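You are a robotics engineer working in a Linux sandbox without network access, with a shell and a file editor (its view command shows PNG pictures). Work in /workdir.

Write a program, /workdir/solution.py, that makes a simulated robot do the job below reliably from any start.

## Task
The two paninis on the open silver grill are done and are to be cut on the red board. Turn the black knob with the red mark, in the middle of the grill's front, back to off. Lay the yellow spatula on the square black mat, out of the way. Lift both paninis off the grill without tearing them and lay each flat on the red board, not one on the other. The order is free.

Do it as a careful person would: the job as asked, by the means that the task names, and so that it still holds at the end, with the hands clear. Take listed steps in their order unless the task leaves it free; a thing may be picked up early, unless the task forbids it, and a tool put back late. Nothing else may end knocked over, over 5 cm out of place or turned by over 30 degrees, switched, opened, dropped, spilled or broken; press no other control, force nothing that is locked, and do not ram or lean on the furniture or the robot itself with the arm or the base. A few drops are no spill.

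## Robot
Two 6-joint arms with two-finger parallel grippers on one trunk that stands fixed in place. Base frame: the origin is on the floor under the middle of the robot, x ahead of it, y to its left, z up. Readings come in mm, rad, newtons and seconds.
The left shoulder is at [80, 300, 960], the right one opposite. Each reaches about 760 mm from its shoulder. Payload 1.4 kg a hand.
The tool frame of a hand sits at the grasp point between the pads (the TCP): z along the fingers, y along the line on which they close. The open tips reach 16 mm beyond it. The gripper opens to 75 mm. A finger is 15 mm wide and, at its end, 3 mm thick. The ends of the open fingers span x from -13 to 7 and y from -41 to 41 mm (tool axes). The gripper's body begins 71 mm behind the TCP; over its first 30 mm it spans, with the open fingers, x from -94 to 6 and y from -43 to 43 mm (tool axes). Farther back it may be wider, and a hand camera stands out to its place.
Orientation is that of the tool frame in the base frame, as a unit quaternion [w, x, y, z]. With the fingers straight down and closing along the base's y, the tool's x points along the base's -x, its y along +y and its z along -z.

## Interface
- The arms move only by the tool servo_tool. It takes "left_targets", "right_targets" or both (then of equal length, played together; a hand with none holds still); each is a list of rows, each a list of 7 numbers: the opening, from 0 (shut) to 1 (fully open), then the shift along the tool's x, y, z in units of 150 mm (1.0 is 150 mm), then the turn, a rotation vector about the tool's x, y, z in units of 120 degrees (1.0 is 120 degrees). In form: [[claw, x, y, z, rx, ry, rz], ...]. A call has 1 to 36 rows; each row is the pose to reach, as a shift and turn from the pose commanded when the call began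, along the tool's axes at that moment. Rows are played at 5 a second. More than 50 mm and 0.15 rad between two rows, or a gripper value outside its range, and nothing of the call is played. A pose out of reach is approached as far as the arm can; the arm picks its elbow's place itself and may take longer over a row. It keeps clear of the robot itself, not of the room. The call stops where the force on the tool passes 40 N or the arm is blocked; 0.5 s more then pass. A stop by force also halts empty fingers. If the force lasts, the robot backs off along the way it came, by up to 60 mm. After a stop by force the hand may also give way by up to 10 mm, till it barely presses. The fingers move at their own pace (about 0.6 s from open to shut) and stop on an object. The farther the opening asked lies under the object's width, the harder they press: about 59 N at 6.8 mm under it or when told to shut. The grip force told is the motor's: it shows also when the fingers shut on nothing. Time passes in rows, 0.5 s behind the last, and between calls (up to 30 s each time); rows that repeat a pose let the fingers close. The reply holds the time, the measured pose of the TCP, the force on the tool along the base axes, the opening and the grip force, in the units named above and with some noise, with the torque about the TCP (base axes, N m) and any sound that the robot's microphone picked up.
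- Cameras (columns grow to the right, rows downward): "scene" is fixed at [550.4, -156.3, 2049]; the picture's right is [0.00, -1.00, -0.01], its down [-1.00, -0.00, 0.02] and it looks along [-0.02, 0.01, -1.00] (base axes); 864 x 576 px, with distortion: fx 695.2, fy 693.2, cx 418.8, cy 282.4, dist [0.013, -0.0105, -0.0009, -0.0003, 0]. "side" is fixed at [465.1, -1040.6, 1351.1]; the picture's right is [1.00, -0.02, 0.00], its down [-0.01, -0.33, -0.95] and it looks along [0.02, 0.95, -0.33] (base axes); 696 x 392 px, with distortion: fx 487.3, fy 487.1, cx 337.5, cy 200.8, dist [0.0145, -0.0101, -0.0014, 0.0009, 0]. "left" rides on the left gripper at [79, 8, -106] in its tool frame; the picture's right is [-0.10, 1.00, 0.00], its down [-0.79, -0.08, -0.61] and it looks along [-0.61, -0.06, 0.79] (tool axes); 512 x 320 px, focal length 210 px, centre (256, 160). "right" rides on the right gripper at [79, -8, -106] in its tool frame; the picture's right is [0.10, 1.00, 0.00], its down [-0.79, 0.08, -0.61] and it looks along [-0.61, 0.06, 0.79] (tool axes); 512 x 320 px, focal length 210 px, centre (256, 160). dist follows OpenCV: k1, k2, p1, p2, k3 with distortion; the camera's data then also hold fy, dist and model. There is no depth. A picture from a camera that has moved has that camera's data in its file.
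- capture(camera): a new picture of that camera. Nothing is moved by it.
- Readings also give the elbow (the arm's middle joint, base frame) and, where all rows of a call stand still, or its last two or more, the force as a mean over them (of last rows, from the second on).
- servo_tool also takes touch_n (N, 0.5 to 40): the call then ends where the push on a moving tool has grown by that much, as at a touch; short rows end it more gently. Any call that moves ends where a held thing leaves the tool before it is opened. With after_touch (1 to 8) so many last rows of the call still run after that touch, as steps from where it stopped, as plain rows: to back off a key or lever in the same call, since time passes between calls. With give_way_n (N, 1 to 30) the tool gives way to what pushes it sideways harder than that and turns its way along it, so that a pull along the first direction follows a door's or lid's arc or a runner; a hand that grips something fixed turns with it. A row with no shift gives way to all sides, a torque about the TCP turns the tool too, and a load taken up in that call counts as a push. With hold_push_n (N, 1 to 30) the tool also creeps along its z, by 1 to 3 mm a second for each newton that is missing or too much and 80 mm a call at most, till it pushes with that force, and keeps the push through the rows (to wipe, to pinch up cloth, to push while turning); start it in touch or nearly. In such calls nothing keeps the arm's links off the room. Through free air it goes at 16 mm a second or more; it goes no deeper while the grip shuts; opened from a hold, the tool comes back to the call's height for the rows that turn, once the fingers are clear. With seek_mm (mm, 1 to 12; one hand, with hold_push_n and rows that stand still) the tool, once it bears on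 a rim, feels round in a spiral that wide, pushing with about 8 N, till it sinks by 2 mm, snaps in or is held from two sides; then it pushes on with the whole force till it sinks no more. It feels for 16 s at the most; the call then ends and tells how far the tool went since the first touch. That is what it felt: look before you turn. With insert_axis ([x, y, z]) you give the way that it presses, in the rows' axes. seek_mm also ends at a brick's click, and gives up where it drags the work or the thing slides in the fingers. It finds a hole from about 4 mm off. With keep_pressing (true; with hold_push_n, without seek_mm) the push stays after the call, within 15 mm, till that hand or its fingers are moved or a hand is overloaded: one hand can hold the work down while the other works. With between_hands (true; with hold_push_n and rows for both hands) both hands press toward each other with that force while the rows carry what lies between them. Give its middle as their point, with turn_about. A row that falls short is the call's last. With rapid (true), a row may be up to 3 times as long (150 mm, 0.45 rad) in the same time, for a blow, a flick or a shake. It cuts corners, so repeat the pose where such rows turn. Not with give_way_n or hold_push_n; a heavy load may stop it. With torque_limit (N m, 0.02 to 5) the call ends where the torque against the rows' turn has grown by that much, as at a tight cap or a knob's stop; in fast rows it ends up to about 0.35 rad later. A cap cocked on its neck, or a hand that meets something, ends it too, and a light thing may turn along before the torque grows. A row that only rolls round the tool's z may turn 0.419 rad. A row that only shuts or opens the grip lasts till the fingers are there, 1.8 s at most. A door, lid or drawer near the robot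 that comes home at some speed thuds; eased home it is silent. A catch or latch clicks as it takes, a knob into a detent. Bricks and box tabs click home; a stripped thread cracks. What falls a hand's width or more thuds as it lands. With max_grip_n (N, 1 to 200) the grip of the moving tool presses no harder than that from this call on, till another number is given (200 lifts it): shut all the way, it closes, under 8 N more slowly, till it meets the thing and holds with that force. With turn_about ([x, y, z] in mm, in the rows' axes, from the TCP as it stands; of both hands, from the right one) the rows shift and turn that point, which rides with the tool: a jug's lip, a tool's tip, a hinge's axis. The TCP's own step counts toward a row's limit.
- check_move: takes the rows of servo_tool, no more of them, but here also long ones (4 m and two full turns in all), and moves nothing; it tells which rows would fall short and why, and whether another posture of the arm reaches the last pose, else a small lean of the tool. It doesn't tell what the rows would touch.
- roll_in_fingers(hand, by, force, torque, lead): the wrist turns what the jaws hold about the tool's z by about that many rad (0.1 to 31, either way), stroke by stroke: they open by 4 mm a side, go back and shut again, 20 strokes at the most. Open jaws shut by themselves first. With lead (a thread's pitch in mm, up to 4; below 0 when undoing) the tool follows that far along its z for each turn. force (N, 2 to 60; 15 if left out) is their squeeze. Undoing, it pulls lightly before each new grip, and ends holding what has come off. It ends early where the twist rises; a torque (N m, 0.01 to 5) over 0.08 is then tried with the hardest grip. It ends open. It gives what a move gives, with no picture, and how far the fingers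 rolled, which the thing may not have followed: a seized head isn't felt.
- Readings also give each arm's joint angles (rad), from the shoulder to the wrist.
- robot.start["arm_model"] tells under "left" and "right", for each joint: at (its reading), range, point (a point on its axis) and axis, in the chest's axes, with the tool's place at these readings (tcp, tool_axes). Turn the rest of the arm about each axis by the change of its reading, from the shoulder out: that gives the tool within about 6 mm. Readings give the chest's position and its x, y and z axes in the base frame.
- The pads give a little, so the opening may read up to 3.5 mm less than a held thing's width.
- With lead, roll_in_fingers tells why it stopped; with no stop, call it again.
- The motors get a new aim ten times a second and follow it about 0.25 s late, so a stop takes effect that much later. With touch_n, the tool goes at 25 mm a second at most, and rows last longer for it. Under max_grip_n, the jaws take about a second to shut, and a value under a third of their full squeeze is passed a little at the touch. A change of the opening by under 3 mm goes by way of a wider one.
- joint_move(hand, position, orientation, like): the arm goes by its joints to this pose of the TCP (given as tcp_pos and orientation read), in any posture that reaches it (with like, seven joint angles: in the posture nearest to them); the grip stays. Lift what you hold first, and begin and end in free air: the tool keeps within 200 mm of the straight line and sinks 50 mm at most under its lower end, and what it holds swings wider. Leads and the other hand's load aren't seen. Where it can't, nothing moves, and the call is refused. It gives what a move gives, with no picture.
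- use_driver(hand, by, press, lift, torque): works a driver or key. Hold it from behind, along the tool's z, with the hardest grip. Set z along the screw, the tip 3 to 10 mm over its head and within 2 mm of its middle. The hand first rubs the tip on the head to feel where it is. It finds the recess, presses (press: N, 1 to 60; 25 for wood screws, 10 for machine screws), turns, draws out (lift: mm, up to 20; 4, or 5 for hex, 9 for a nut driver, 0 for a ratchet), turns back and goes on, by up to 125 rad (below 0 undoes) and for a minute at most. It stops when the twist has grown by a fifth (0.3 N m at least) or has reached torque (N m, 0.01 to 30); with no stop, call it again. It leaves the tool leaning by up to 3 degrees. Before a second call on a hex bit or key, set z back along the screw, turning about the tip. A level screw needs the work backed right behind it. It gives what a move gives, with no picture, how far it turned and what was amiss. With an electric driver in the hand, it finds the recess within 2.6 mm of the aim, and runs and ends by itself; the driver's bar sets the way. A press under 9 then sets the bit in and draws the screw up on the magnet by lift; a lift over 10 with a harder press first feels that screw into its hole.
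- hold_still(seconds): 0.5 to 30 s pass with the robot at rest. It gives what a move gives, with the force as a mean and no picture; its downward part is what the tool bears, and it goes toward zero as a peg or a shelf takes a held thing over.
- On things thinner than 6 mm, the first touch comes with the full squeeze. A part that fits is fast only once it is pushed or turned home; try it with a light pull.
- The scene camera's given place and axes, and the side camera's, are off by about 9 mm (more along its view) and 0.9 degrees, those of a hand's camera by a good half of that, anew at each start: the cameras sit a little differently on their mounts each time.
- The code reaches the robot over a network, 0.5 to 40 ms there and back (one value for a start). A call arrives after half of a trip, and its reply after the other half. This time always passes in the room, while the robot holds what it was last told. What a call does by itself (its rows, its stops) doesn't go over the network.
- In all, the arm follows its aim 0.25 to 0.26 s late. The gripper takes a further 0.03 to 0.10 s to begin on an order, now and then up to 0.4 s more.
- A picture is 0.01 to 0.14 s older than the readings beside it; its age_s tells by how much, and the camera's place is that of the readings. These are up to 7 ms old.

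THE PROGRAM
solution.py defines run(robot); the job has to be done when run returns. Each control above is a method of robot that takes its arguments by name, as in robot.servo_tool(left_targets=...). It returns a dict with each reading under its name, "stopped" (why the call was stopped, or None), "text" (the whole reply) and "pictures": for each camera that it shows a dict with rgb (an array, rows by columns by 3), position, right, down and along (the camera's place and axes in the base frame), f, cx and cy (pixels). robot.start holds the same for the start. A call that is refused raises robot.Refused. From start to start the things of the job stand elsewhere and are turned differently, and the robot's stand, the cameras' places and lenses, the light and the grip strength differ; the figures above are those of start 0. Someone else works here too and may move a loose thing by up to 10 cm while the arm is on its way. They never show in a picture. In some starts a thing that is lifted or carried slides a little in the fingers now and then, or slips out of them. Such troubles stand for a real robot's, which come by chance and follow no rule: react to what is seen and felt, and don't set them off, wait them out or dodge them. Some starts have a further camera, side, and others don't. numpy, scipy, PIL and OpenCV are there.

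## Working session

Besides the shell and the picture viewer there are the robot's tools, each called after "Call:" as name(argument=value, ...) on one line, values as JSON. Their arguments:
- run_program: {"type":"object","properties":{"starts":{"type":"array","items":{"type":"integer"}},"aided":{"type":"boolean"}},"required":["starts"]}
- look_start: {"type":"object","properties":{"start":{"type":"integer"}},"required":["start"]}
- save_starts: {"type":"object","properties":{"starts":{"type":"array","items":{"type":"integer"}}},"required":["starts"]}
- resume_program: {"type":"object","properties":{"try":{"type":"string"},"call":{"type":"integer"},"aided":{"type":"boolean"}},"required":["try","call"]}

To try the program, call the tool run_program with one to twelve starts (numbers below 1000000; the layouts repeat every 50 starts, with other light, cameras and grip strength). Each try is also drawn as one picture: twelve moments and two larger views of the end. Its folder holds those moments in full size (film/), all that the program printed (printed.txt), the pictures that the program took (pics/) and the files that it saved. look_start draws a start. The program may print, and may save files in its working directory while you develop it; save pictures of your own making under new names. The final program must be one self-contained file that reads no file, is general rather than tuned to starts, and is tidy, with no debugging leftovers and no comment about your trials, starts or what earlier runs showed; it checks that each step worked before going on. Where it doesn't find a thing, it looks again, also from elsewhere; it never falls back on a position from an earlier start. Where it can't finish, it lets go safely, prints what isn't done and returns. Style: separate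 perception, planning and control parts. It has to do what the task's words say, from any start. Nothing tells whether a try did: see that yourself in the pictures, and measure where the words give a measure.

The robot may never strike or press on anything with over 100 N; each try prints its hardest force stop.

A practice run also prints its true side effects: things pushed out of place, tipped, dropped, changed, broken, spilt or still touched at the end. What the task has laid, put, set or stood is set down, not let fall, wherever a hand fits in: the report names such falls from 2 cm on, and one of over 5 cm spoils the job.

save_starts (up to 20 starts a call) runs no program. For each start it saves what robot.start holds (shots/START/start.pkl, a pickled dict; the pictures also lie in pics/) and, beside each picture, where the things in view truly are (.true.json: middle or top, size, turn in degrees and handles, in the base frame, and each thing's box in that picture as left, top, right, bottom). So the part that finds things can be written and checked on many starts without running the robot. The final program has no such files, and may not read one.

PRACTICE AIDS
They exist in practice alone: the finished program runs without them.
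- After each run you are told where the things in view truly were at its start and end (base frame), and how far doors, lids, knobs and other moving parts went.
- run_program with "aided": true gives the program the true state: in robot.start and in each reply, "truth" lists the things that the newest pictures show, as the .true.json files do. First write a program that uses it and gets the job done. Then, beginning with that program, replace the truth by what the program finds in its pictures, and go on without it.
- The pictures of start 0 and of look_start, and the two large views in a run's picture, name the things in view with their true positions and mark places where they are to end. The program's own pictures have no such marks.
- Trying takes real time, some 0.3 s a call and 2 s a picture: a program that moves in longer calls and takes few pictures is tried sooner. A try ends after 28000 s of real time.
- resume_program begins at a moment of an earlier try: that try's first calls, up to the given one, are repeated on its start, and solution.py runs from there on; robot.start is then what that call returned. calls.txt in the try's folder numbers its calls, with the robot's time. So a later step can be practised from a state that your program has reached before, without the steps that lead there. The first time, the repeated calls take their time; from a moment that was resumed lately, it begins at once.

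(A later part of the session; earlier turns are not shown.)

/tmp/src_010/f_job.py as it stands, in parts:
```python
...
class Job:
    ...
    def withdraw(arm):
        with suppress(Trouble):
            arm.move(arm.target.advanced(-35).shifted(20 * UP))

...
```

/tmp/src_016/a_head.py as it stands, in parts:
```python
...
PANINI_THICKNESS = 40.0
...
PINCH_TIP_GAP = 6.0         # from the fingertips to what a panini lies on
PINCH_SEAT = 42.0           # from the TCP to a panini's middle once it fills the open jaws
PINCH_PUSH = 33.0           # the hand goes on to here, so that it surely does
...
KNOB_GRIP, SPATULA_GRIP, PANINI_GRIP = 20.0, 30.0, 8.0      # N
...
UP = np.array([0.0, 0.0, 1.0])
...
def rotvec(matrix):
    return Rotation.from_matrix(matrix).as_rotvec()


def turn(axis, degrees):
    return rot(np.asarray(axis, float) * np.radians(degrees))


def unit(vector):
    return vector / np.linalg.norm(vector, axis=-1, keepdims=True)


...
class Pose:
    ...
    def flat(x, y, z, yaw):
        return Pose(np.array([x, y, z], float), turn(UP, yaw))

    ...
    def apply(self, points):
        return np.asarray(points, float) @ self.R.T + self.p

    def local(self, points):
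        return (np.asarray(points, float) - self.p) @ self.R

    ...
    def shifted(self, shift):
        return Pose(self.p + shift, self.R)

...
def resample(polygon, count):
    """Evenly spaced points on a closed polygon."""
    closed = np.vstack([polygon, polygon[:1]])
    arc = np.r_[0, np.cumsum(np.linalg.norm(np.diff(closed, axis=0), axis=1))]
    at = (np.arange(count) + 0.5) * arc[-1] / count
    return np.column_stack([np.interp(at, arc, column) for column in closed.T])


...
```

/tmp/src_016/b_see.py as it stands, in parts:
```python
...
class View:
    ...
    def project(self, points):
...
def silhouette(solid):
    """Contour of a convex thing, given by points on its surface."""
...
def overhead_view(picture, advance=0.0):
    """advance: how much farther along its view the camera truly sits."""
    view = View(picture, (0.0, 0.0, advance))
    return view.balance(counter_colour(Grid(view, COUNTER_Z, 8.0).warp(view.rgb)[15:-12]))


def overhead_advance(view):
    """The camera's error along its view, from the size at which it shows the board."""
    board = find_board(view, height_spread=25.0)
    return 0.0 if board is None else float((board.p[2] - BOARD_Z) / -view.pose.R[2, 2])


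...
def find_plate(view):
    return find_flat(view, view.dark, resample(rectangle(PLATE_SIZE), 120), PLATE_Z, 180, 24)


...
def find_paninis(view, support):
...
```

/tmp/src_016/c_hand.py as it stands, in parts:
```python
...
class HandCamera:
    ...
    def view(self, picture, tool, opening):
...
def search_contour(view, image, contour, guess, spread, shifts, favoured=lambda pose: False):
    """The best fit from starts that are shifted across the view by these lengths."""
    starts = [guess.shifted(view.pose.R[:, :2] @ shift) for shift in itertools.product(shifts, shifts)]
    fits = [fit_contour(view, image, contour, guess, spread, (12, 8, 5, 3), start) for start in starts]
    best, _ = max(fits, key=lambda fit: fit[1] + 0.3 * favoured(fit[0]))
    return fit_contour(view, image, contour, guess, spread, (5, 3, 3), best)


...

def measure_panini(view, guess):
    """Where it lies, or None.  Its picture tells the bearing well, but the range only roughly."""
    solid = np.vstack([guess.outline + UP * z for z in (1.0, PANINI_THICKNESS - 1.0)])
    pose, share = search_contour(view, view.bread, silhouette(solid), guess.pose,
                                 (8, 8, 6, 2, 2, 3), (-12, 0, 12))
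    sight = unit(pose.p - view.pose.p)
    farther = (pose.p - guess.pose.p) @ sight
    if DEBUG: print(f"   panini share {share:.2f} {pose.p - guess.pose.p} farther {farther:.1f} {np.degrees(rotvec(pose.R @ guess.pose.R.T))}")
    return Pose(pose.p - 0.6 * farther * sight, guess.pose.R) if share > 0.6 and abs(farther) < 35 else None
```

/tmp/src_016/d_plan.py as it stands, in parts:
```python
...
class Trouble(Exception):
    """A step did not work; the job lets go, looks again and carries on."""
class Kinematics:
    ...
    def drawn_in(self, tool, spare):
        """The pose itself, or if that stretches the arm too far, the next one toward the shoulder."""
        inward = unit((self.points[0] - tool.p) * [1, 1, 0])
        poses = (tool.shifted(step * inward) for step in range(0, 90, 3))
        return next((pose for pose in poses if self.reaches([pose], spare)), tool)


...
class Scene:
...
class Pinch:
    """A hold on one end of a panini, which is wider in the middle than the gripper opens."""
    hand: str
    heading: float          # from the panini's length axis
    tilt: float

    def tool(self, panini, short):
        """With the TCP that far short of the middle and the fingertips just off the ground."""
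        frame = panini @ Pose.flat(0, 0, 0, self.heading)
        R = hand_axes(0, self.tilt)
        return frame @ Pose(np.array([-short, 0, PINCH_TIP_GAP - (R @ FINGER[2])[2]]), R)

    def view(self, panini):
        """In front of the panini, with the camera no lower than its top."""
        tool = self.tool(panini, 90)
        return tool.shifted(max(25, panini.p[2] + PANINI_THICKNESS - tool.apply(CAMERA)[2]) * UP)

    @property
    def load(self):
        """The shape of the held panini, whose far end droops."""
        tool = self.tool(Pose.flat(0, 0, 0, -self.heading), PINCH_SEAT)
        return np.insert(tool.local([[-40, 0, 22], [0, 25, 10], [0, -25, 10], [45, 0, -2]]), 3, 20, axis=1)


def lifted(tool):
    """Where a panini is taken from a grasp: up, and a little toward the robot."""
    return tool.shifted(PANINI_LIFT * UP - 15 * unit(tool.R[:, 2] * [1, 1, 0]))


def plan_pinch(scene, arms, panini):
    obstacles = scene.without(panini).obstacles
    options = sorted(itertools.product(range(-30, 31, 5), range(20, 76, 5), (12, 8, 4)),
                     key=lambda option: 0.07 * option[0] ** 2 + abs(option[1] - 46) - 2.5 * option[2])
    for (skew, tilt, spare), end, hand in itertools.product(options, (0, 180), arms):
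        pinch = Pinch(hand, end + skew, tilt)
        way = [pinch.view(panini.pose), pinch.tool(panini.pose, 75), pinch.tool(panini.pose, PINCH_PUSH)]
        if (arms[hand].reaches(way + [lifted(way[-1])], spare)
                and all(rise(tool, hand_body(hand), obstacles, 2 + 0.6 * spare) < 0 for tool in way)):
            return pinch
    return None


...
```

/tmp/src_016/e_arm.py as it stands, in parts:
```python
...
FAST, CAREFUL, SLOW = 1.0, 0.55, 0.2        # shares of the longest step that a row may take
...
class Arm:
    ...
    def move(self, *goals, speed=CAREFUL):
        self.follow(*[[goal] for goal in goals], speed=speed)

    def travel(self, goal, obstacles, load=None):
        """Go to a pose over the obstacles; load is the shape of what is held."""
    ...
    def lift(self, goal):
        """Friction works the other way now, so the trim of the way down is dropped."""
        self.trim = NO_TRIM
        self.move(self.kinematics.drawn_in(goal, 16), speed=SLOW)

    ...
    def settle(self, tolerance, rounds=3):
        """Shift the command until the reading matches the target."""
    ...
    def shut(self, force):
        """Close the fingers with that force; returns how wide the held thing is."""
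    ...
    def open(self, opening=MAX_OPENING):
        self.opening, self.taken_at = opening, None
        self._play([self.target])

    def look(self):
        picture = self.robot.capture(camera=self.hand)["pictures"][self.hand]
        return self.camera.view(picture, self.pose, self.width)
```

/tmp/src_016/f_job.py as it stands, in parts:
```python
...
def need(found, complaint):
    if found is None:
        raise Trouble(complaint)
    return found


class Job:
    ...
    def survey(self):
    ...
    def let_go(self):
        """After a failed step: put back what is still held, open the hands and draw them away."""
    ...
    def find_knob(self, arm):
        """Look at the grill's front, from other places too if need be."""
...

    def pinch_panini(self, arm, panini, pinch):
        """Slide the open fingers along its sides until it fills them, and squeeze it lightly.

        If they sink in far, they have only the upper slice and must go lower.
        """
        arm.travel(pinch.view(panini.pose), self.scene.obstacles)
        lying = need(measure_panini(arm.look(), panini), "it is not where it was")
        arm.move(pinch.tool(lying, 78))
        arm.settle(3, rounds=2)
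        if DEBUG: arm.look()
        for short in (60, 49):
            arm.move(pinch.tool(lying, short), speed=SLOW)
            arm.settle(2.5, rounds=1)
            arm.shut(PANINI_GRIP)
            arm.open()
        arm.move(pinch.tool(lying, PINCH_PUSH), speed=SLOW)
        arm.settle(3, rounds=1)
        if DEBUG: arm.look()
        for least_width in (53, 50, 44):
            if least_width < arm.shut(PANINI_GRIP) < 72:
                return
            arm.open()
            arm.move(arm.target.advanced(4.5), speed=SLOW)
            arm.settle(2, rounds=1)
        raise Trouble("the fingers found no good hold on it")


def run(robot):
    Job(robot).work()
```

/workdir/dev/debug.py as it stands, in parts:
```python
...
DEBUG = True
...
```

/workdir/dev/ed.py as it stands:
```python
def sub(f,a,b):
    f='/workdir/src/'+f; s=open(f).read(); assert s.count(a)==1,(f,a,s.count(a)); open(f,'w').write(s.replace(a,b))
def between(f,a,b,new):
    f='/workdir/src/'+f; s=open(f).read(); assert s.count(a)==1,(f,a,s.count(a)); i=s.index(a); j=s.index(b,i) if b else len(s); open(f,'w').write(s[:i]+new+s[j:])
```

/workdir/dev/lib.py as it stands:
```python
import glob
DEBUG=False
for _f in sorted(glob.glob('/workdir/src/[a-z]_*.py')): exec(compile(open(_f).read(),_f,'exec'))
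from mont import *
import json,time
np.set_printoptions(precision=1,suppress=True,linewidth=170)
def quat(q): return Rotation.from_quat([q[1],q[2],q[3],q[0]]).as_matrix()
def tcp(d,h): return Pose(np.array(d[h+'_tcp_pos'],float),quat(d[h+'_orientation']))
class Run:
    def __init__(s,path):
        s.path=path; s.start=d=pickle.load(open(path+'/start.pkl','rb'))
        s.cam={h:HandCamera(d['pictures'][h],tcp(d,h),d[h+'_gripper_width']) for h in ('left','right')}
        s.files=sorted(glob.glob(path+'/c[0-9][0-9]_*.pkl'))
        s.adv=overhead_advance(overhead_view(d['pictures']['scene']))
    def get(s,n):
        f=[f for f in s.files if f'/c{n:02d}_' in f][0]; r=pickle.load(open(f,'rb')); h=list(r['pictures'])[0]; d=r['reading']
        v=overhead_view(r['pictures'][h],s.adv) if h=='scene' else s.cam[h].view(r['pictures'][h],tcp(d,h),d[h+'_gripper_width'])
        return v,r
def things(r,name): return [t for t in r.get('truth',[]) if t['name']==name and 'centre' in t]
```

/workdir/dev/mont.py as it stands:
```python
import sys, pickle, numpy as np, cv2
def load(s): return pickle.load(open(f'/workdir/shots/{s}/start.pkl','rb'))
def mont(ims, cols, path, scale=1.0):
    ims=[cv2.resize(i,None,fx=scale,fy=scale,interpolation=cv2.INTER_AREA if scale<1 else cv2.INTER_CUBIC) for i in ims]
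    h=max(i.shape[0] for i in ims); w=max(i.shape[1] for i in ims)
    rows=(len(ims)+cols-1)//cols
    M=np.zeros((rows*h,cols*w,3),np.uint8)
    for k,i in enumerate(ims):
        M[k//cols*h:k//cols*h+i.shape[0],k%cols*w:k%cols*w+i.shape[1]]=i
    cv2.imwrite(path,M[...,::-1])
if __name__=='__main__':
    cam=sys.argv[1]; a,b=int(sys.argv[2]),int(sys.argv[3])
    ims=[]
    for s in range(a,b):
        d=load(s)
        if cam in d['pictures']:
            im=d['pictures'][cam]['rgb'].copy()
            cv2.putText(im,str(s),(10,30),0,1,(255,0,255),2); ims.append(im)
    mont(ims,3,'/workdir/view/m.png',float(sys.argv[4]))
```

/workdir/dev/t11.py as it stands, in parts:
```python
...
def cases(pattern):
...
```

View /workdir/view/m.png

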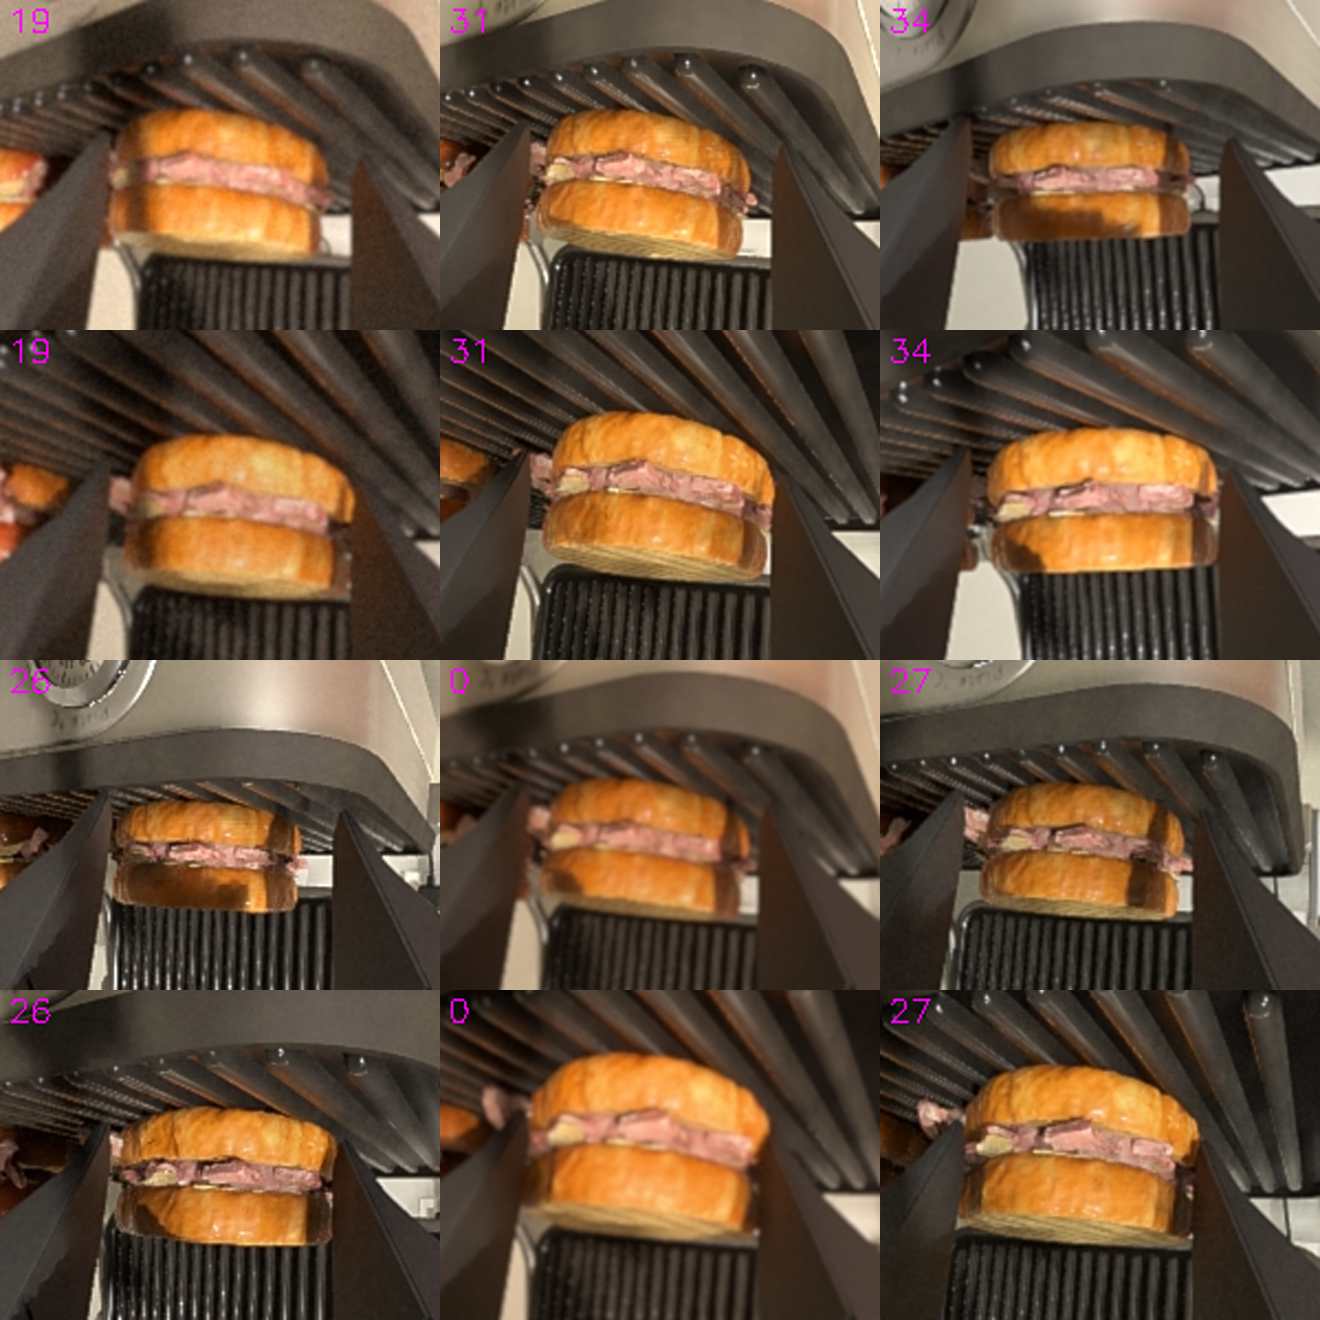

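```bash
cd /workdir/dev; cat > t25.py <<'E'
from lib import *
ims=[]
acc=[[],[]]
for s in range(40):
    d=load(s); v=overhead_view(d['pictures']['scene']); v=overhead_view(d['pictures']['scene'],overhead_advance(v))
    sc=Scene(find_plate(v)); P=sorted(find_paninis(v,sc.support),key=lambda p:-p.pose.p[1])
    for k,p in enumerate(P):
        pose=Pose.flat(*p.pose.p,(-36,-54.5)[k])
        x,y=np.meshgrid(np.arange(90,-90,-.33),np.arange(75,-75,-.33),indexing='ij')
        px=v.project(pose.apply(np.stack([x,y,0*x+40],-1))).astype(np.float32)
        acc[k].append(cv2.remap(v.rgb,px[...,0],px[...,1],cv2.INTER_CUBIC).astype(float))
    if s>=19: break
for k in (0,1):
    im=np.clip(np.mean(acc[k],0)*1.2,0,255).astype(np.uint8).copy()
    for yy in (-37.5,37.5): cv2.line(im,(int((75-yy)*3),0),(int((75-yy)*3),600),(0,255,255),1)
    for xx in (-60,-45,-30,0): cv2.line(im,(0,int((90-xx)*3)),(20,int((90-xx)*3)),(0,255,0),1)
    ims.append(im)
mont(ims,2,'/workdir/view/m.png',1.2)
E
python3 t25.py
```

```text
(no output)
```

View /workdir/view/m.png

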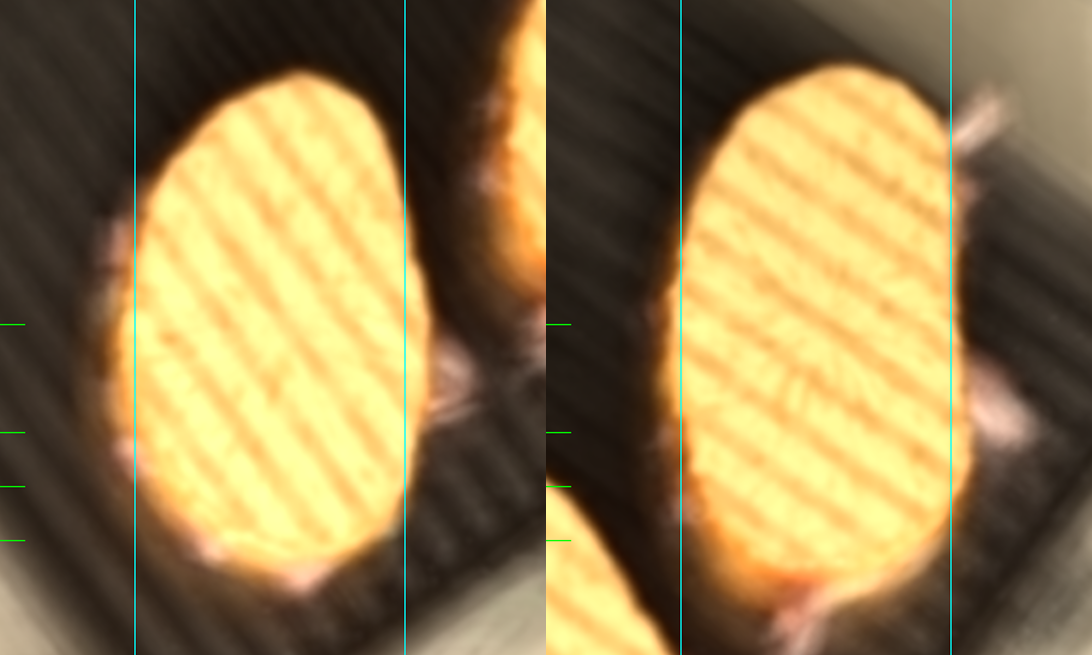

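```bash
cd /workdir/dev; cat t11.py | head -30; cat > t26.py <<'E'
from lib import *
import re,sys
from t11 import cases
for pat in sys.argv[1:]:
  for path,r,g,hd,tilt,ns,true in cases(pat):
    if not ns or g.pose.p[2]<1000: continue
    L=open(path+'/printed.txt').read().split('\n'); n0=ns[0]
    i=[i for i,l in enumerate(L) if f'pic c{n0:02d}_' in l][0]
    j=next((j for j in range(i,len(L)) if 'PINCH' in L[j]),len(L))
    w=[re.search(r' w([\d.]+)',l).group(1) for l in L[i:j] if ' shut ' in l][:3]
    for n in range(1,n0):
        try: r.get(n)
        except Exception: pass
    solid = np.vstack([g.outline + UP * z for z in (1.0, PANINI_THICKNESS - 1.0)])
    o=[]; guess=g.pose; T1=tcp(r.get(n0+1)[1]['reading'],'right')
    F=Pose.flat(*T1.p,np.degrees(np.arctan2(T1.R[1,2],T1.R[0,2])))
    for n in (n0,n0+1):
        v,rep=r.get(n)
        pose,sh=search_contour(v,v.bread,silhouette(solid),guess,(8,8,6,2,2,3),(-12,0,12))
        if n==n0: guess=Pose(pose.p,guess.R)
        o.append(f"sh{sh:.2f} {F.local(pose.p).round(0)} {np.degrees(rotvec(pose.R@g.pose.R.T)).round(0)}")
    print('AB'[int(g.pose.yaw<-46)],path[-11:],round(g.pose.yaw),' | '.join(o),' '.join(w),flush=True)
E
timeout 570 python3 t26.py '011_*' '015_*' '016_*' | sort -s -k1,1 | sed -E 's/ +/ /g'
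```

```text
from lib import *
import re,sys
def cases(pattern):
    for path in sorted(glob.glob('/workdir/runs/'+pattern)):
        r=Run(path); L=open(path+'/printed.txt').read().split('\n'); cache={}
        for i,l in enumerate(L):
            if l.startswith('PINCH'):
                m=re.search(r"heading=(-?\d+), tilt=(\d+)\) \[(.*?)\] (\S+)",l); p=np.array(m.group(3).split(),float)
                sn=int(re.findall(r'pic c(\d+)_scene','\n'.join(L[:i]))[-1])
                v,rep=r.get(sn); ps=find_paninis(v,lambda q:np.array([p[2]]*len(q)))
                g=min(ps,key=lambda q:np.linalg.norm(q.pose.p-p)); g=replace(g,pose=Pose(p,g.pose.R))
                ns=[]
                for j in range(i+1,len(L)):
                    if L[j].startswith(('SCENE','PINCH')): break
                    if 'panini share' in L[j]: ns.append(int(re.search(r'pic c(\d+)',L[j-1]).group(1)))
                true=min(things(rep,'panini'),key=lambda t:np.linalg.norm(np.array(t['centre'])-p))['centre'] if things(rep,'panini') else None
                yield path,r,g,int(m.group(1)),int(m.group(2)),ns,true
if __name__=='__main__':
    ims=[]
    for path,r,g,hd,tilt,ns,true in cases(sys.argv[1]):
        for n in ns:
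            v,rep=r.get(n); s=measure_panini(v,g) or g
            solid = np.vstack([g.outline + UP * z for z in (1.0, PANINI_THICKNESS - 1.0)])
            im=cv2.resize(v.rgb,None,fx=2,fy=2,interpolation=cv2.INTER_CUBIC)
            for pose,col in ((g.pose,(0,200,255)),(s.pose,(0,255,0))):
                pts,_=silhouette(solid)(v,pose)
                cv2.polylines(im,[((v.project(pose.apply(pts))+0.5)*2*16-8).astype(np.int32)],True,col,1,cv2.LINE_AA,4)
            b=cv2.resize((np.dstack([v.bread*v.visible]*3)*255).astype(np.uint8),None,fx=2,fy=2)
            im=np.hstack([im[130:450,310:690],b[130:450,310:690]]); cv2.putText(im,f"{path[-8:]} c{n} {(s.pose.p-g.pose.p).round()}",(4,14),0,0.5,(255,0,255),1); ims.append(im)
    mont(ims[:8],2,'/workdir/view/m.png',1.0)
A 011_start14 -37 sh0.88 [ 74. -0. -20.] [-1. 0. 4.] | sh0.78 [ 67. 0. -20.] [1. 0. 2.] 46.9
A 011_start15 -35 sh0.90 [ 68. -4. -22.] [ 1. -2. -1.] | sh0.84 [ 73. -2. -24.] [-0. -3. 3.] 44.0 51.9
A 011_start15 -28 sh0.90 [ 68. -0. -20.] [-0. -3. -2.] | sh0.85 [ 64. -0. -23.] [ 2. 0. -2.] 50.0
A 011_start16 -36 sh0.90 [ 78. -0. -24.] [-0. -2. -1.] | sh0.88 [ 82. -2. -26.] [-2. -2. -2.] 47.1
A 011_start17 -35 sh0.85 [ 73. -4. -18.] [ 2. -1. -4.] | sh0.84 [ 72. -2. -19.] [ 1. -0. -1.] 45.6 54.6
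A 011_start17 -28 sh0.79 [ 75. -0. -18.] [ 1. -1. -1.] | sh0.84 [ 76. -2. -20.] [ 1. 0. -2.] 60.3
A 011_start18 -37 sh0.79 [ 84. -0. -25.] [ 1. -1. -1.] | sh0.82 [ 86. -3. -25.] [ 1. -2. 0.] 58.2
A 011_start19 -38 sh0.88 [ 79. 1. -20.] [-0. -4. 1.] | sh0.82 [ 79. 1. -21.] [-1. -5. 0.] 50.0
A 011_start20 -35 sh0.88 [ 82. -1. -17.] [-0. -0. 1.] | sh0.93 [ 81. -3. -18.] [ 0. -1. 1.] 52.1
A 011_start21 -34 sh0.91 [ 72. 0. -17.] [ 0. -1. 4.] | sh0.91 [ 75. 0. -20.] [-0. -1. 2.] 51.8
A 011_start22 -35 sh0.84 [ 72. -1. -19.] [ 1. -1. -1.] | sh0.88 [ 67. 0. -21.] [ 2. -1. -1.] 56.6
A 011_start23 -36 sh0.81 [ 72. 2. -18.] [ 1. -3. -2.] | sh0.76 [ 67. 2. -20.] [ 1. -1. -1.] 54.9
A 011_start24 -34 sh0.81 [ 70. -0. -16.] [ 2. 1. -1.] | sh0.89 [ 70. -3. -17.] [ 0. 0. -1.] 56.3
A 011_start25 -35 sh0.95 [ 65. 1. -20.] [-1. 2. -1.] | sh0.88 [ 69. 3. -23.] [-1. 1. 3.] 53.6
A 015_start14 -37 sh0.82 [ 75. 1. -17.] [-1. -0. 2.] | sh0.85 [ 70. 3. -19.] [0. 1. 4.] 49.5 49.0 51.4
A 015_start15 -35 sh0.88 [ 71. -3. -19.] [ 1. -3. -1.] | sh0.86 [ 73. -1. -21.] [-0. -3. 2.] 46.1 49.0 50.5
A 015_start16 -36 sh0.89 [ 77. 0. -21.] [-1. -2. -2.] | sh0.89 [ 80. -1. -23.] [-2. -2. -1.] 47.4 48.4 51.5
A 015_start19 -39 sh0.85 [ 83. -0. -22.] [-1. -5. 1.] | sh0.79 [ 83. -0. -24.] [-1. -5. 1.] 43.3 49.6 52.5
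A 015_start20 -35 sh0.89 [ 81. -0. -20.] [-0. -0. 0.] | sh0.96 [ 87. 0. -20.] [-0. -1. -3.] 57.4
A 015_start23 -36 sh0.79 [ 73. -1. -14.] [ 0. -3. -2.] | sh0.84 [ 69. 2. -15.] [ 1. -2. -0.] 57.0
A /016_start0 -36 sh0.76 [ 71. 1. -17.] [ 0. -2. -1.] | sh0.74 [ 67. 2. -18.] [ 1. -3. 1.] 42.5 52.2 58.5
A 016_start14 -37 sh0.88 [ 74. 0. -16.] [-1. 0. 3.] | sh0.86 [ 71. 2. -19.] [1. 1. 4.] 20.8 42.4 55.4
A 016_start19 -39 sh0.79 [ 77. -1. -23.] [-0. -5. -0.] | sh0.83 [ 78. -2. -23.] [-1. -5. 0.] 0.0 0.0 37.0
A 016_start19 -40 sh0.81 [ 68. 0. -21.] [ 1. -1. 1.] | sh0.77 [ 65. -7. -22.] [ 1. -1. 0.] 38.9 51.1 50.0
A 016_start26 -34 sh0.81 [ 80. -1. -21.] [2. 4. 3.] | sh0.90 [ 82. -3. -20.] [0. 1. 1.] 0.0 0.0 0.0
A 016_start27 -34 sh0.88 [ 69. -1. -18.] [-0. -2. -3.] | sh0.86 [ 66. -0. -19.] [ 0. -2. -2.] 44.6 51.3 60.6
A 016_start28 -35 sh0.85 [ 72. -1. -18.] [-3. -2. -2.] | sh0.82 [ 69. -0. -19.] [-4. -2. -1.] 38.6 49.8 57.1
A 016_start29 -35 sh0.88 [ 73. -0. -19.] [-0. -1. -1.] | sh0.93 [ 71. 0. -20.] [-0. -1. -2.] 40.5 51.3 57.9
A 016_start31 -36 sh0.90 [ 73. -0. -18.] [ 1. -3. 4.] | sh0.84 [ 75. -0. -21.] [-0. -3. 3.] 0.0 0.0 39.5
A 016_start31 -35 sh0.90 [ 68. -1. -17.] [ 2. -1. -1.] | sh0.89 [ 71. 0. -18.] [ 1. -4. 0.] 34.4 47.9 57.7
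A 016_start32 -35 sh0.91 [ 74. -1. -20.] [ 0. -1. -2.] | sh0.90 [ 74. -0. -22.] [-1. 0. -2.] 34.2 44.5 57.8
A 016_start34 -36 sh0.66 [ 79. 2. -20.] [3. 2. 2.] | sh0.80 [ 82. 1. -22.] [-1. 3. 4.] 3.2 0.0 36.5
A 016_start34 -38 sh0.75 [ 74. 0. -16.] [ 1. 3. -1.] | sh0.81 [ 80. -1. -20.] [-3. 4. 0.] 3.5 26.5 43.2
B 011_start14 -55 sh0.86 [ 75. 1. -21.] [-1. -1. -3.] | sh0.72 [ 74. 1. -23.] [-2. 0. -1.] 59.2
B 011_start15 -55 sh0.78 [ 71. -1. -19.] [ 2. -0. -3.] | sh0.86 [ 72. -1. -19.] [ 0. -2. -0.] 60.8
B 011_start16 -54 sh0.93 [ 75. 2. -19.] [-0. 1. 1.] | sh0.81 [ 79. 0. -19.] [-1. -0. 0.] 58.6
B 011_start17 -54 sh0.79 [ 70. -2. -17.] [ 1. -0. -1.] | sh0.80 [ 75. 2. -18.] [-2. -2. -6.] 59.6
B 011_start18 -53 sh0.78 [ 74. -2. -18.] [ 3. 1. -1.] | sh0.81 [ 79. -5. -19.] [ 1. -1. -0.] 59.4
B 011_start19 -55 sh0.71 [ 70. -1. -21.] [ 1. 1. -0.] | sh0.70 [ 69. -2. -22.] [-1. -1. -0.] 60.7
B 011_start20 -53 sh0.88 [ 77. 0. -15.] [ 2. 1. -2.] | sh0.84 [ 79. -0. -16.] [-0. -1. -0.] 
B 011_start20 -53 sh0.85 [ 75. -1. -15.] [2. 0. 0.] | sh0.80 [ 73. -2. -18.] [ 0. -1. 2.] 56.4
B 011_start21 -56 sh0.93 [ 72. 0. -20.] [1. 0. 0.] | sh0.94 [ 74. -0. -20.] [-0. -1. -1.] 59.8
B 011_start22 -56 sh0.90 [ 70. -2. -19.] [ 3. -0. -1.] | sh0.80 [ 66. -1. -21.] [ 2. -2. 0.] 59.5
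B 011_start23 -54 sh0.77 [ 70. -1. -18.] [ 2. -1. -6.] | sh0.75 [ 65. 1. -21.] [ 1. -2. 1.] 60.1
B 011_start24 -55 sh0.89 [ 70. -0. -17.] [1. 1. 0.] | sh0.85 [ 72. -3. -17.] [-1. 1. 0.] 59.5
B 011_start25 -56 sh0.88 [ 69. 1. -19.] [-1. 2. 1.] | sh0.81 [ 86. 2. -16.] [-3. -0. 3.] 58.1
B 015_start14 -55 sh0.83 [ 69. 1. -18.] [-1. 0. 2.] | sh0.79 [ 70. 0. -22.] [-2. 1. 0.] 56.2
B 015_start15 -55 sh0.71 [ 73. -1. -19.] [ 1. -1. 0.] | sh0.81 [ 72. -0. -19.] [ 0. -2. -0.] 60.7
B 015_start16 -54 sh0.94 [ 75. -1. -23.] [ 0. 1. -2.] | sh0.89 [ 78. -1. -22.] [-1. -1. -2.] 58.0
B 015_start19 -55 sh0.72 [ 71. -2. -21.] [ 2. -0. -2.] | sh0.74 [ 70. -4. -22.] [-1. -0. -3.] 60.7
B 015_start20 -53 sh0.86 [ 74. -2. -18.] [ 2. 0. -2.] | sh0.86 [ 73. -2. -21.] [ 0. -0. -0.] 57.8
B 015_start23 -54 sh0.76 [ 61. -0. -17.] [ 2. -1. -0.] | sh0.77 [ 66. 1. -21.] [ 1. -2. 0.] 61.4
B /016_start0 -55 sh0.81 [ 68. -1. -16.] [ 3. -0. -4.] | sh0.75 [ 67. -0. -19.] [ 1. -2. 1.] 52.5 59.6 61.8
B 016_start14 -56 sh0.82 [ 73. -1. -16.] [-1. 0. -0.] | sh0.86 [ 74. -0. -19.] [-2. 0. 0.] 48.9 57.6 60.4
B 016_start19 -55 sh0.65 [ 73. 0. -18.] [1. 1. 1.] | sh0.76 [ 68. 2. -18.] [-0. -2. -3.] 53.3 55.1 60.7
B 016_start26 -56 sh0.85 [ 78. -0. -22.] [3. 4. 0.] | sh0.90 [ 87. -0. -21.] [-0. 2. -2.] 43.4 48.8 56.4
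B 016_start27 -56 sh0.88 [ 69. 1. -17.] [ 2. -0. -1.] | sh0.81 [ 72. -1. -20.] [-0. -0. -1.] 56.6 62.9 61.8
B 016_start28 -55 sh0.83 [ 69. -1. -16.] [-1. 1. -0.] | sh0.80 [ 68. -2. -18.] [-2. 0. 0.] 57.7 58.9 58.8
B 016_start29 -55 sh0.93 [ 71. 0. -16.] [ 0. -0. -1.] | sh0.81 [ 74. -1. -16.] [-1. -1. -2.] 53.9 58.3 59.8
B 016_start31 -56 sh0.64 [ 69. -2. -22.] [ 2. -0. -0.] | sh0.85 [ 69. -1. -20.] [ 1. -3. -1.] 51.0 61.0 61.3
B 016_start32 -55 sh0.89 [ 72. -0. -16.] [-1. 0. -2.] | sh0.76 [ 74. -0. -18.] [-1. -0. 0.] 54.1 57.4 61.0
B 016_start34 -55 sh0.79 [ 74. -3. -23.] [ 1. 7. -0.] | sh0.91 [ 83. -1. -23.] [-3. 4. 0.] 37.8 20.2 0.0
```

```bash
cd /workdir; p() { sed -n '/PINCH/,$p' runs/016_start$1/printed.txt | grep -v hover | sed -E 's/ +/ /g; s/ M\[[^]]*\]//; s/ K-?[0-9.]+//; s/stopped in row/row/; s/; the commanded.*//; s/ e\[[^]]*\] [0-9.]+d//' | grep -E 'SCENE|PINCH|shut|travel|paninis|move n([5-9]|1[0-9])' | grep -v 'w7[45].[0-9] g0.[0-9] $' | cut -c1-200 | tail -n +$2; }; p 26 9; echo; p 31 7; echo; p 34 8
```

```text
114.0 r shut n2 p[ 593 -433 1009] F[-4 0 0] w50.8 g5.5 P633,-463,1024 
116.1 r move n8 p[ 575 -425 1040] F[-2 -1 -4] w47.6 g4.7 P615,-458,1040 
121.3 r travel n19 p[ 570 -133 991] F[0 0 0] w37.2 g5.4 P610,-154,975 
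125.2 r move n12 p[ 581 -129 929] F[2 1 4] w36.8 g4.9 P627,-156,942 
SCENE G [ 642 -512 1004]-0 B [ 551 -173 921]-0 M [425 183 916]-1 S [435 190 916]136 10 [('[ 633 -148 921]-36', 54), ('[ 617 -583 1004]-55', -344)]
PINCH Pinch(hand='right', heading=10, tilt=55) [ 617.1 -582.6 1004. ] -55.393485938748725
135.1 r travel n11 p[ 553 -518 1051] F[ 7 -4 4] w74.8 g0.1 A550,-180,915 
142.0 r shut n2 p[ 577 -539 1007] F[-3 1 0] w43.4 g4.3 P617,-594,1025 
147.1 r shut n2 p[ 581 -551 1007] F[-2 0 1] w48.8 g5.1 P618,-602,1024 
152.3 r shut n2 p[ 592 -559 1007] F[-3 2 0] w56.4 g4.8 P626,-605,1025 
154.9 r move n8 p[ 578 -543 1034] F[ 3 -2 -3] w50.2 g6.2 P612,-590,1039 
159.5 r travel n26 p[ 511 -250 1058] F[-1 -2 -2] w36.0 g0.1 P495,-226,941 row 19 (right hand): the held thing left the tool
paninis: row 19 (right hand): the held thing left the tool
SCENE G [ 642 -512 1004]-0 B [ 551 -173 921]-0 M [425 183 916]-1 S [435 189 916]136 10 [('[ 633 -148 921]-37', 41), ('[ 495 -215 921]-26', 39)]

118.2 r shut n2 p[ 598 -388 1032] F[1 0 1] w40.0 g5.9 P650,-418,1024 
paninis: the fingers found no good hold on it
SCENE G [ 638 -472 1004]0 B [ 544 -134 921]-0 M [487 262 916]-39 S [491 264 916]-173 16 [('[ 646 -422 1004]-35', -210), ('[ 612 -546 1004]-56', -349)]
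PINCH Pinch(hand='right', heading=0, tilt=50) [ 646.5 -421.7 1004. ] -35.217516938787426
128.6 r travel n13 p[ 573 -372 1041] F[10 0 4] w75.0 g0.0 A550,-130,915 
136.2 r shut n2 p[ 600 -379 1041] F[-2 0 -1] w34.4 g5.0 P652,-415,1024 
140.7 r shut n2 p[ 610 -386 1041] F[6 0 4] w47.9 g5.0 P653,-415,1024 
144.9 r shut n2 p[ 621 -395 1040] F[-4 1 0] w57.7 g5.1 
147.7 r move n9 p[ 590 -384 1073] F[-3 0 -3] w51.8 g5.2 P624,-410,1043 
152.7 r travel n19 p[557 -84 999] F[6 5 4] w22.4 g0.0 P573,-132,941 row 19 (right hand): the held thing left the tool
paninis: row 19 (right hand): the held thing left the tool
SCENE G [ 638 -473 1004]-0 B [ 544 -134 921]-0 M [487 262 916]-39 S [490 264 916]-173 16 [('[ 612 -546 1004]-56', -349), ('[ 568 -136 921]52', 75)]
PINCH Pinch(hand='right', heading=10, tilt=50) [ 612. -545.7 1004. ] -55.96094124411342
163.0 r travel n11 p[ 549 -481 1038] F[ 6 -2 2] w75.0 g0.0 A550,-130,915 
169.6 r shut n2 p[ 574 -499 1039] F[1 0 2] w51.0 g5.4 P617,-542,1024 
173.3 r shut n2 p[ 581 -507 1038] F[-2 1 0] w61.0 g5.0 P618,-541,1024 
177.1 r shut n2 p[ 589 -519 1037] F[-8 2 0] w61.3 g5.1 P625,-550,1024 
179.5 r move n9 p[ 564 -502 1064] F[-5 0 -7] w58.2 g5.3 P597,-536,1040 
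187.6 r travel n36 p[ 421 -136 982] F[4 0 0] w58.2 g4.7 P546,-34,941 P450,-98,962 
191.4 r move n7 p[ 424 -128 957] F[3 0 2] w58.2 g5.1 P548,-30,941 P452,-90,945 
SCENE G [ 638 -475 1004]-0 B [ 544 -134 921]-0 M [487 262 916]-39 S [490 264 916]-173 16 [('[542 -28 921]-48', -35), ('[446 -91 921]53', -9)]
PINCH Pinch(hand='left', heading=-5, tilt=45) [541.6 -27.5 921. ] -48.048916059462734
202.6 l travel n19 p[488 44 974] F[1 1 2] w74.5 g0.0 A550,-130,915 
210.5 l shut n2 p[502 11 965] F[-7 5 0] w30.8 g5.8 P549,-30,941 P451,-90,941 
215.9 l shut n2 p[510 3 966] F[0 2 1] w41.7 g5.3 P550,-29,941 
220.3 l shut n2 p[518 -8 964] F[-5 2 0] w54.6 g4.8 P551,-30,941 
222.9 l move n8 p[507 6 993] F[ 1 -1 -3] w48.7 g5.6 P537,-16,957 P450,-90,941 
paninis: there is no place to lay it
225.7 l move n8 p[518 -6 969] F[ 4 -2 3] w48.4 g5.2 P551,-26,943 
SCENE G [ 638 -475 1004]-0 B [ 544 -134 921]-0 M [487 262 916]-39 S [491 264 916]-173 16 [('[546 -25 921]-49', -36), ('[445 -90 921]55', -5)]
PINCH Pinch(hand='right', heading=0, tilt=45) [445.5 -89.8 921. ] 54.93148763769643
236.6 r travel n16 p[ 395 -165 970] F[ 1 -1 2] w75.0 g0.0 A550,-130,915 
242.4 r shut n2 p[ 416 -136 947] F[-2 -1 1] w54.9 g4.2 P451,-89,941 
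246.2 r shut n2 p[ 420 -129 947] F[-2 -1 1] w57.1 g5.8 
250.0 r shut n2 p[ 428 -117 947] F[-6 -3 2] w63.6 g4.9 P458,-84,941 
252.1 r move n8 p[ 414 -132 979] F[ 1 1 -4] w60.5 g5.3 P442,-97,963 
259.7 r travel n31 p[ 422 -134 987] F[ 0 -1 -1] w57.7 g6.2 P466,-166,974 
263.8 r move n9 p[ 434 -129 948] F[0 0 1] w57.7 g5.9 P478,-162,944 
SCENE G [ 638 -476 1004]-0 B [ 548 -132 921]-0 M [487 262 916]-39 S [491 264 916]-173 16 [('[549 -23 921]-48', -36), ('[ 474 -164 921]-34', 44)]
PINCH Pinch(hand='left', heading=0, tilt=45) [549. -23.2 921. ] -48.488277497857055
274.1 l travel n18 p[491 47 976] F[ 4 -2 3] w74.5 g0.1 A553,-128,915 
281.6 l shut n2 p[506 13 965] F[-2 2 -1] w34.2 g5.1 P554,-25,941 
287.0 l shut n2 p[512 5 965] F[-2 2 1] w42.8 g5.0 
291.6 l shut n2 p[522 -8 966] F[-8 4 0] w51.5 g4.3 P555,-25,941 
295.4 l shut n2 p[524 -10 962] F[0 0 1] w56.6 g4.5 
297.5 l move n8 p[511 4 990] F[-3 1 -6] w53.8 g5.3 P539,-14,962 
299.8 l travel n7 p[536 -56 982] F[-8 7 -4] w53.5 g5.2 P576,-61,955 
302.5 l move n6 p[549 -68 964] F[ 7 -6 4] w53.8 g5.7 P590,-73,941 
SCENE G [ 638 -476 1004]-0 B [ 548 -132 921]-0 M [487 262 916]-39 S [490 264 916]-173 16 [('[585 -74 921]-30', 24), ('[ 474 -164 921]-34', 43)]

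paninis: the fingers found no good hold on it
SCENE G [ 643 -508 1004]0 B [ 549 -164 921]0 M [568 166 916]-6 S [573 176 916]128 1 [('[ 638 -457 1004]-38', -219), ('[ 618 -575 1004]-55', -347)]
PINCH Pinch(hand='right', heading=0, tilt=50) [ 637.9 -457.2 1004. ] -37.95685791296208
129.0 r travel n12 p[ 567 -404 1044] F[10 -1 5] w75.1 g0.1 A550,-180,915 
138.2 r shut n2 p[ 584 -424 1012] F[0 1 0] w3.5 g6.6 P642,-475,1024 
144.3 r shut n2 p[ 592 -430 1014] F[-5 1 0] w26.5 g4.7 P644,-475,1024 
149.8 r shut n2 p[ 605 -439 1014] F[-3 1 0] w43.2 g5.5 P645,-477,1024 
154.5 r shut n2 p[ 610 -442 1011] F[-4 2 0] w51.3 g5.5 P646,-478,1024 
156.6 r move n8 p[ 595 -433 1039] F[ 0 0 -4] w45.6 g5.1 P631,-471,1038 
160.6 r travel n23 p[ 600 -243 1042] F[5 2 2] w25.9 g0.1 P579,-224,941 M571,151,913 row 16 (right hand): the held thing left the tool
paninis: row 16 (right hand): the held thing left the tool
SCENE G [ 643 -509 1004]0 B [ 549 -164 921]0 M [568 166 916]-6 S [573 175 916]128 1 [('[ 618 -575 1004]-55', -347), ('[ 575 -204 921]-18', 45)]
PINCH Pinch(hand='right', heading=10, tilt=55) [ 618.1 -575.2 1004. ] -55.01503817734919
170.4 r travel n11 p[ 553 -512 1050] F[ 4 -3 3] w74.5 g0.0 A550,-180,915 
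177.2 r shut n2 p[ 559 -544 1005] F[-4 2 0] w37.8 g0.3 P613,-604,1024 row 2 (right hand): the held thing left the tool
178.4 r shut n2 p[ 559 -545 1007] F[ 3 -2 1] w20.2 g0.5 P615,-608,1024 
179.5 r shut n2 p[ 560 -544 1006] F[-5 1 -1] w0.0 g2.5 P618,-609,1024 
188.2 r shut n2 p[ 577 -544 1007] F[2 0 2] w0.0 g0.3 P630,-611,1024 
189.1 r shut n2 p[ 577 -544 1007] F[3 0 2] w0.0 g0.4 
190.0 r shut n2 p[ 577 -544 1007] F[1 0 2] w0.0 g0.2 
196.4 r shut n2 p[ 589 -557 1009] F[-6 3 -1] w37.5 g5.6 P635,-611,1024 
202.1 r shut n2 p[ 590 -564 1008] F[-4 2 0] w43.2 g4.7 P635,-616,1024 
207.2 r shut n2 p[ 591 -565 1007] F[-1 0 2] w45.9 g4.9 P635,-616,1024 
209.8 r move n8 p[ 579 -547 1033] F[ 2 -1 -1] w34.3 g5.4 P625,-600,1035 
215.0 r travel n36 p[ 536 -307 1059] F[4 1 2] w24.8 g0.1 P524,-328,938 row 22 (right hand): the held thing left the tool
paninis: row 22 (right hand): the held thing left the tool
SCENE G [ 643 -506 1004]0 B [ 549 -164 921]0 M [568 166 916]-6 S [573 175 916]128 1 [('[ 575 -204 921]-18', 14), ('[ 522 -317 910]13', -70)]
PINCH Pinch(hand='right', heading=0, tilt=45) [ 521.9 -316.6 910. ] 13.22056239906673
223.8 r travel n10 p[ 436 -340 961] F[ 1 -1 4] w74.8 g0.1 A550,-180,915 
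231.1 r shut n2 p[ 464 -339 922] F[-6 0 1] w34.8 g5.5 P530,-324,938 
236.3 r shut n2 p[ 474 -333 920] F[-2 0 0] w45.6 g4.7 P535,-321,937 
240.6 r shut n2 p[ 489 -330 922] F[-5 1 0] w52.1 g5.0 P544,-323,936 A553,-168,915 
245.1 r shut n2 p[ 494 -327 919] F[ 0 -1 0] w54.5 g4.5 P546,-323,935 
247.8 r move n8 p[ 469 -333 952] F[ 1 0 -3] w48.3 g5.5 P520,-326,950 
252.5 r travel n19 p[ 431 -158 1007] F[ 5 -1 6] w37.5 g5.2 P583,-204,941 P462,-141,979 M571,151,913 
254.1 r travel n2 p[ 431 -140 1004] F[-4 -4 1] w34.6 g4.9 P464,-127,977 
259.2 r move n11 p[ 429 -127 926] F[-3 -2 5] w15.4 g0.6 P583,-203,941 P497,-92,941 
261.9 r move n5 p[ 386 -160 972] F[ 0 0 -4] w75.1 g0.1 P499,-92,941 
SCENE G [ 643 -505 1004]0 B [ 554 -149 921]-2 M [568 166 916]-6 S [573 176 916]128 1 [('[ 582 -186 921]-31', 22), ('[498 -74 921]2', 13)]
```

```bash
cd /workdir/dev; PYTHONPATH=. python3 - <<'E'
from ed import *
sub('d_plan.py','''    heading: float          # from the panini's length axis
    tilt: float
''','''    heading: float          # from the panini's length axis
    tilt: float
    offset: float           # to the left, so that both fingers pass the blunt end

    @property
    def end(self):
        """Where the fingers meet the panini, in its frame."""
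        return Pose.flat(0, 0, 0, self.heading).apply([-55, self.offset, 10])
''')
sub('d_plan.py',"np.array([-short, 0, PINCH_TIP_GAP","np.array([-short, self.offset, PINCH_TIP_GAP")
sub('d_plan.py',"        pinch = Pinch(hand, end + skew, tilt)\n","        pinch = Pinch(hand, end + skew, tilt, end_offset(panini, end + skew))\n")
sub('d_plan.py',"def plan_pinch(scene","""def end_offset(panini, heading):
    \"\"\"How far the middle of the near end lies to the left, looking along a heading.\"\"\"
    ahead, left, _ = (resample(panini.outline, 200) @ turn(UP, heading)).T
    end = left[ahead < ahead.min() + 16]
    return float(end.min() + end.max()) / 2


def plan_pinch(scene""")
between('c_hand.py','def measure_panini(view, guess):',None,'''def measure_panini(view, guess, end):
    """Where it lies, true above all at that end; or None.

    Its picture tells the bearing well, but the range only roughly.
    """
    solid = np.vstack([guess.outline + UP * z for z in (1.0, PANINI_THICKNESS - 1.0)])
    pose, share = search_contour(view, view.bread, silhouette(solid), guess.pose,
                                 (8, 8, 6, 2, 2, 3), (-12, 0, 12))
    shift, sight = pose.apply(end) - guess.pose.apply(end), unit(pose.apply(end) - view.pose.p)
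    farther = shift @ sight
    if DEBUG: print(f"   panini share {share:.2f} {shift} farther {farther:.1f} {np.degrees(rotvec(pose.R @ guess.pose.R.T))}")
    return guess.pose.shifted(shift - 0.6 * farther * sight) if share > 0.6 and abs(farther) < 35 else None
''')
between('f_job.py','    def pinch_panini(','def run(robot)','''    def pinch_panini(self, arm, panini, pinch):
        """Slide the open fingers along its sides until it fills them, and squeeze it lightly.

        If they close far, they have only its very end and must go farther on.
        """
        arm.travel(pinch.view(panini.pose), self.scene.obstacles)
        lying = need(measure_panini(arm.look(), panini, pinch.end), "it is not where it was")
        arm.move(pinch.tool(lying, 84))
        arm.settle(2.5, rounds=2)
        if DEBUG: arm.look()
        arm.move(pinch.tool(lying, 70), speed=SLOW)
        arm.settle(2, rounds=2)
        short = PINCH_PUSH
        for retry, least_width in enumerate((56, 54, 52, 48)):
            grasp = pinch.tool(lying, short).shifted(-1.5 * retry * UP)
            arm.move(arm.kinematics.drawn_in(grasp, 3), speed=SLOW)
            arm.settle(3, rounds=1)
            if DEBUG: arm.look()
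            width = arm.shut(PANINI_GRIP)
            if least_width < width < 72:
                return
            arm.open()
            short -= np.clip(0.8 * (63 - width), 6, 22)
        raise Trouble("the fingers found no good hold on it")


''')
sub('a_head.py',"PINCH_SEAT = 42.0 ","PINCH_SEAT = 48.0 ")
E
cat > x_hold.py <<'E'

def _work(self):
    arm = self.arms["right"]
    self.find_knob(arm); self.survey()
    def state(tag):
        P = [np.array(t['centre']) for t in arm.reply.get('truth', []) if t['name'] == 'panini']
        P = min(P, key=lambda p: np.linalg.norm(p - arm.pose.apply([0, 0, 60]))) if P else np.zeros(3)
        F = Pose.flat(*arm.pose.p, np.degrees(np.arctan2(arm.pose.R[1, 2], arm.pose.R[0, 2])))
        return f"{tag} w{arm.width:.0f} g{arm.reply['right_grasp_force']:.0f} {F.local(P).round().astype(int)}"
    for force in FORCES:
        for k in (0, 1):
            try:
                panini = sorted(self.scene.paninis, key=lambda p: -p.pose.p[1])[k]
                pinch = need(plan_pinch(self.scene, self.reach, panini), "no pinch")
                print("PINCH", pinch, panini.pose.p, panini.pose.yaw)
                self.pinch_panini(arm, panini, pinch)
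                o = [state('shut')]
                at = arm.target
                if force != PANINI_GRIP: arm.shut(force); o.append(state('firm'))
                try:
                    arm.lift(lifted(arm.target)); o.append(state('lift')); up = arm.target
                    arm.look()
                    side = np.array([-25, -50 if k == 0 else 60, 0])
                    for _ in range(2):
                        arm.move(up.shifted(side + 25 * UP), up.shifted(25 * UP), up.shifted(side + 25 * UP), up); o.append(state('swing'))
                    back = -unit(at.R[:, 2] * [1, 1, 0]) * 22
                    arm.move(at.shifted(back - 3 * UP), speed=SLOW); o.append(state('down'))
                finally:
                    print("HOLD", "AB"[k], force, round(pinch.offset, 1), ' | '.join(o))
                arm.open()
                arm.withdraw()
            except Trouble as t:
                print("paninis:", t); self.let_go()
            self.survey()
Job.work = _work
FORCES = (12.0, 8.0, 16.0)
E
./build.sh dev dev/x_hold.py
```

```text
1435 solution.py
```

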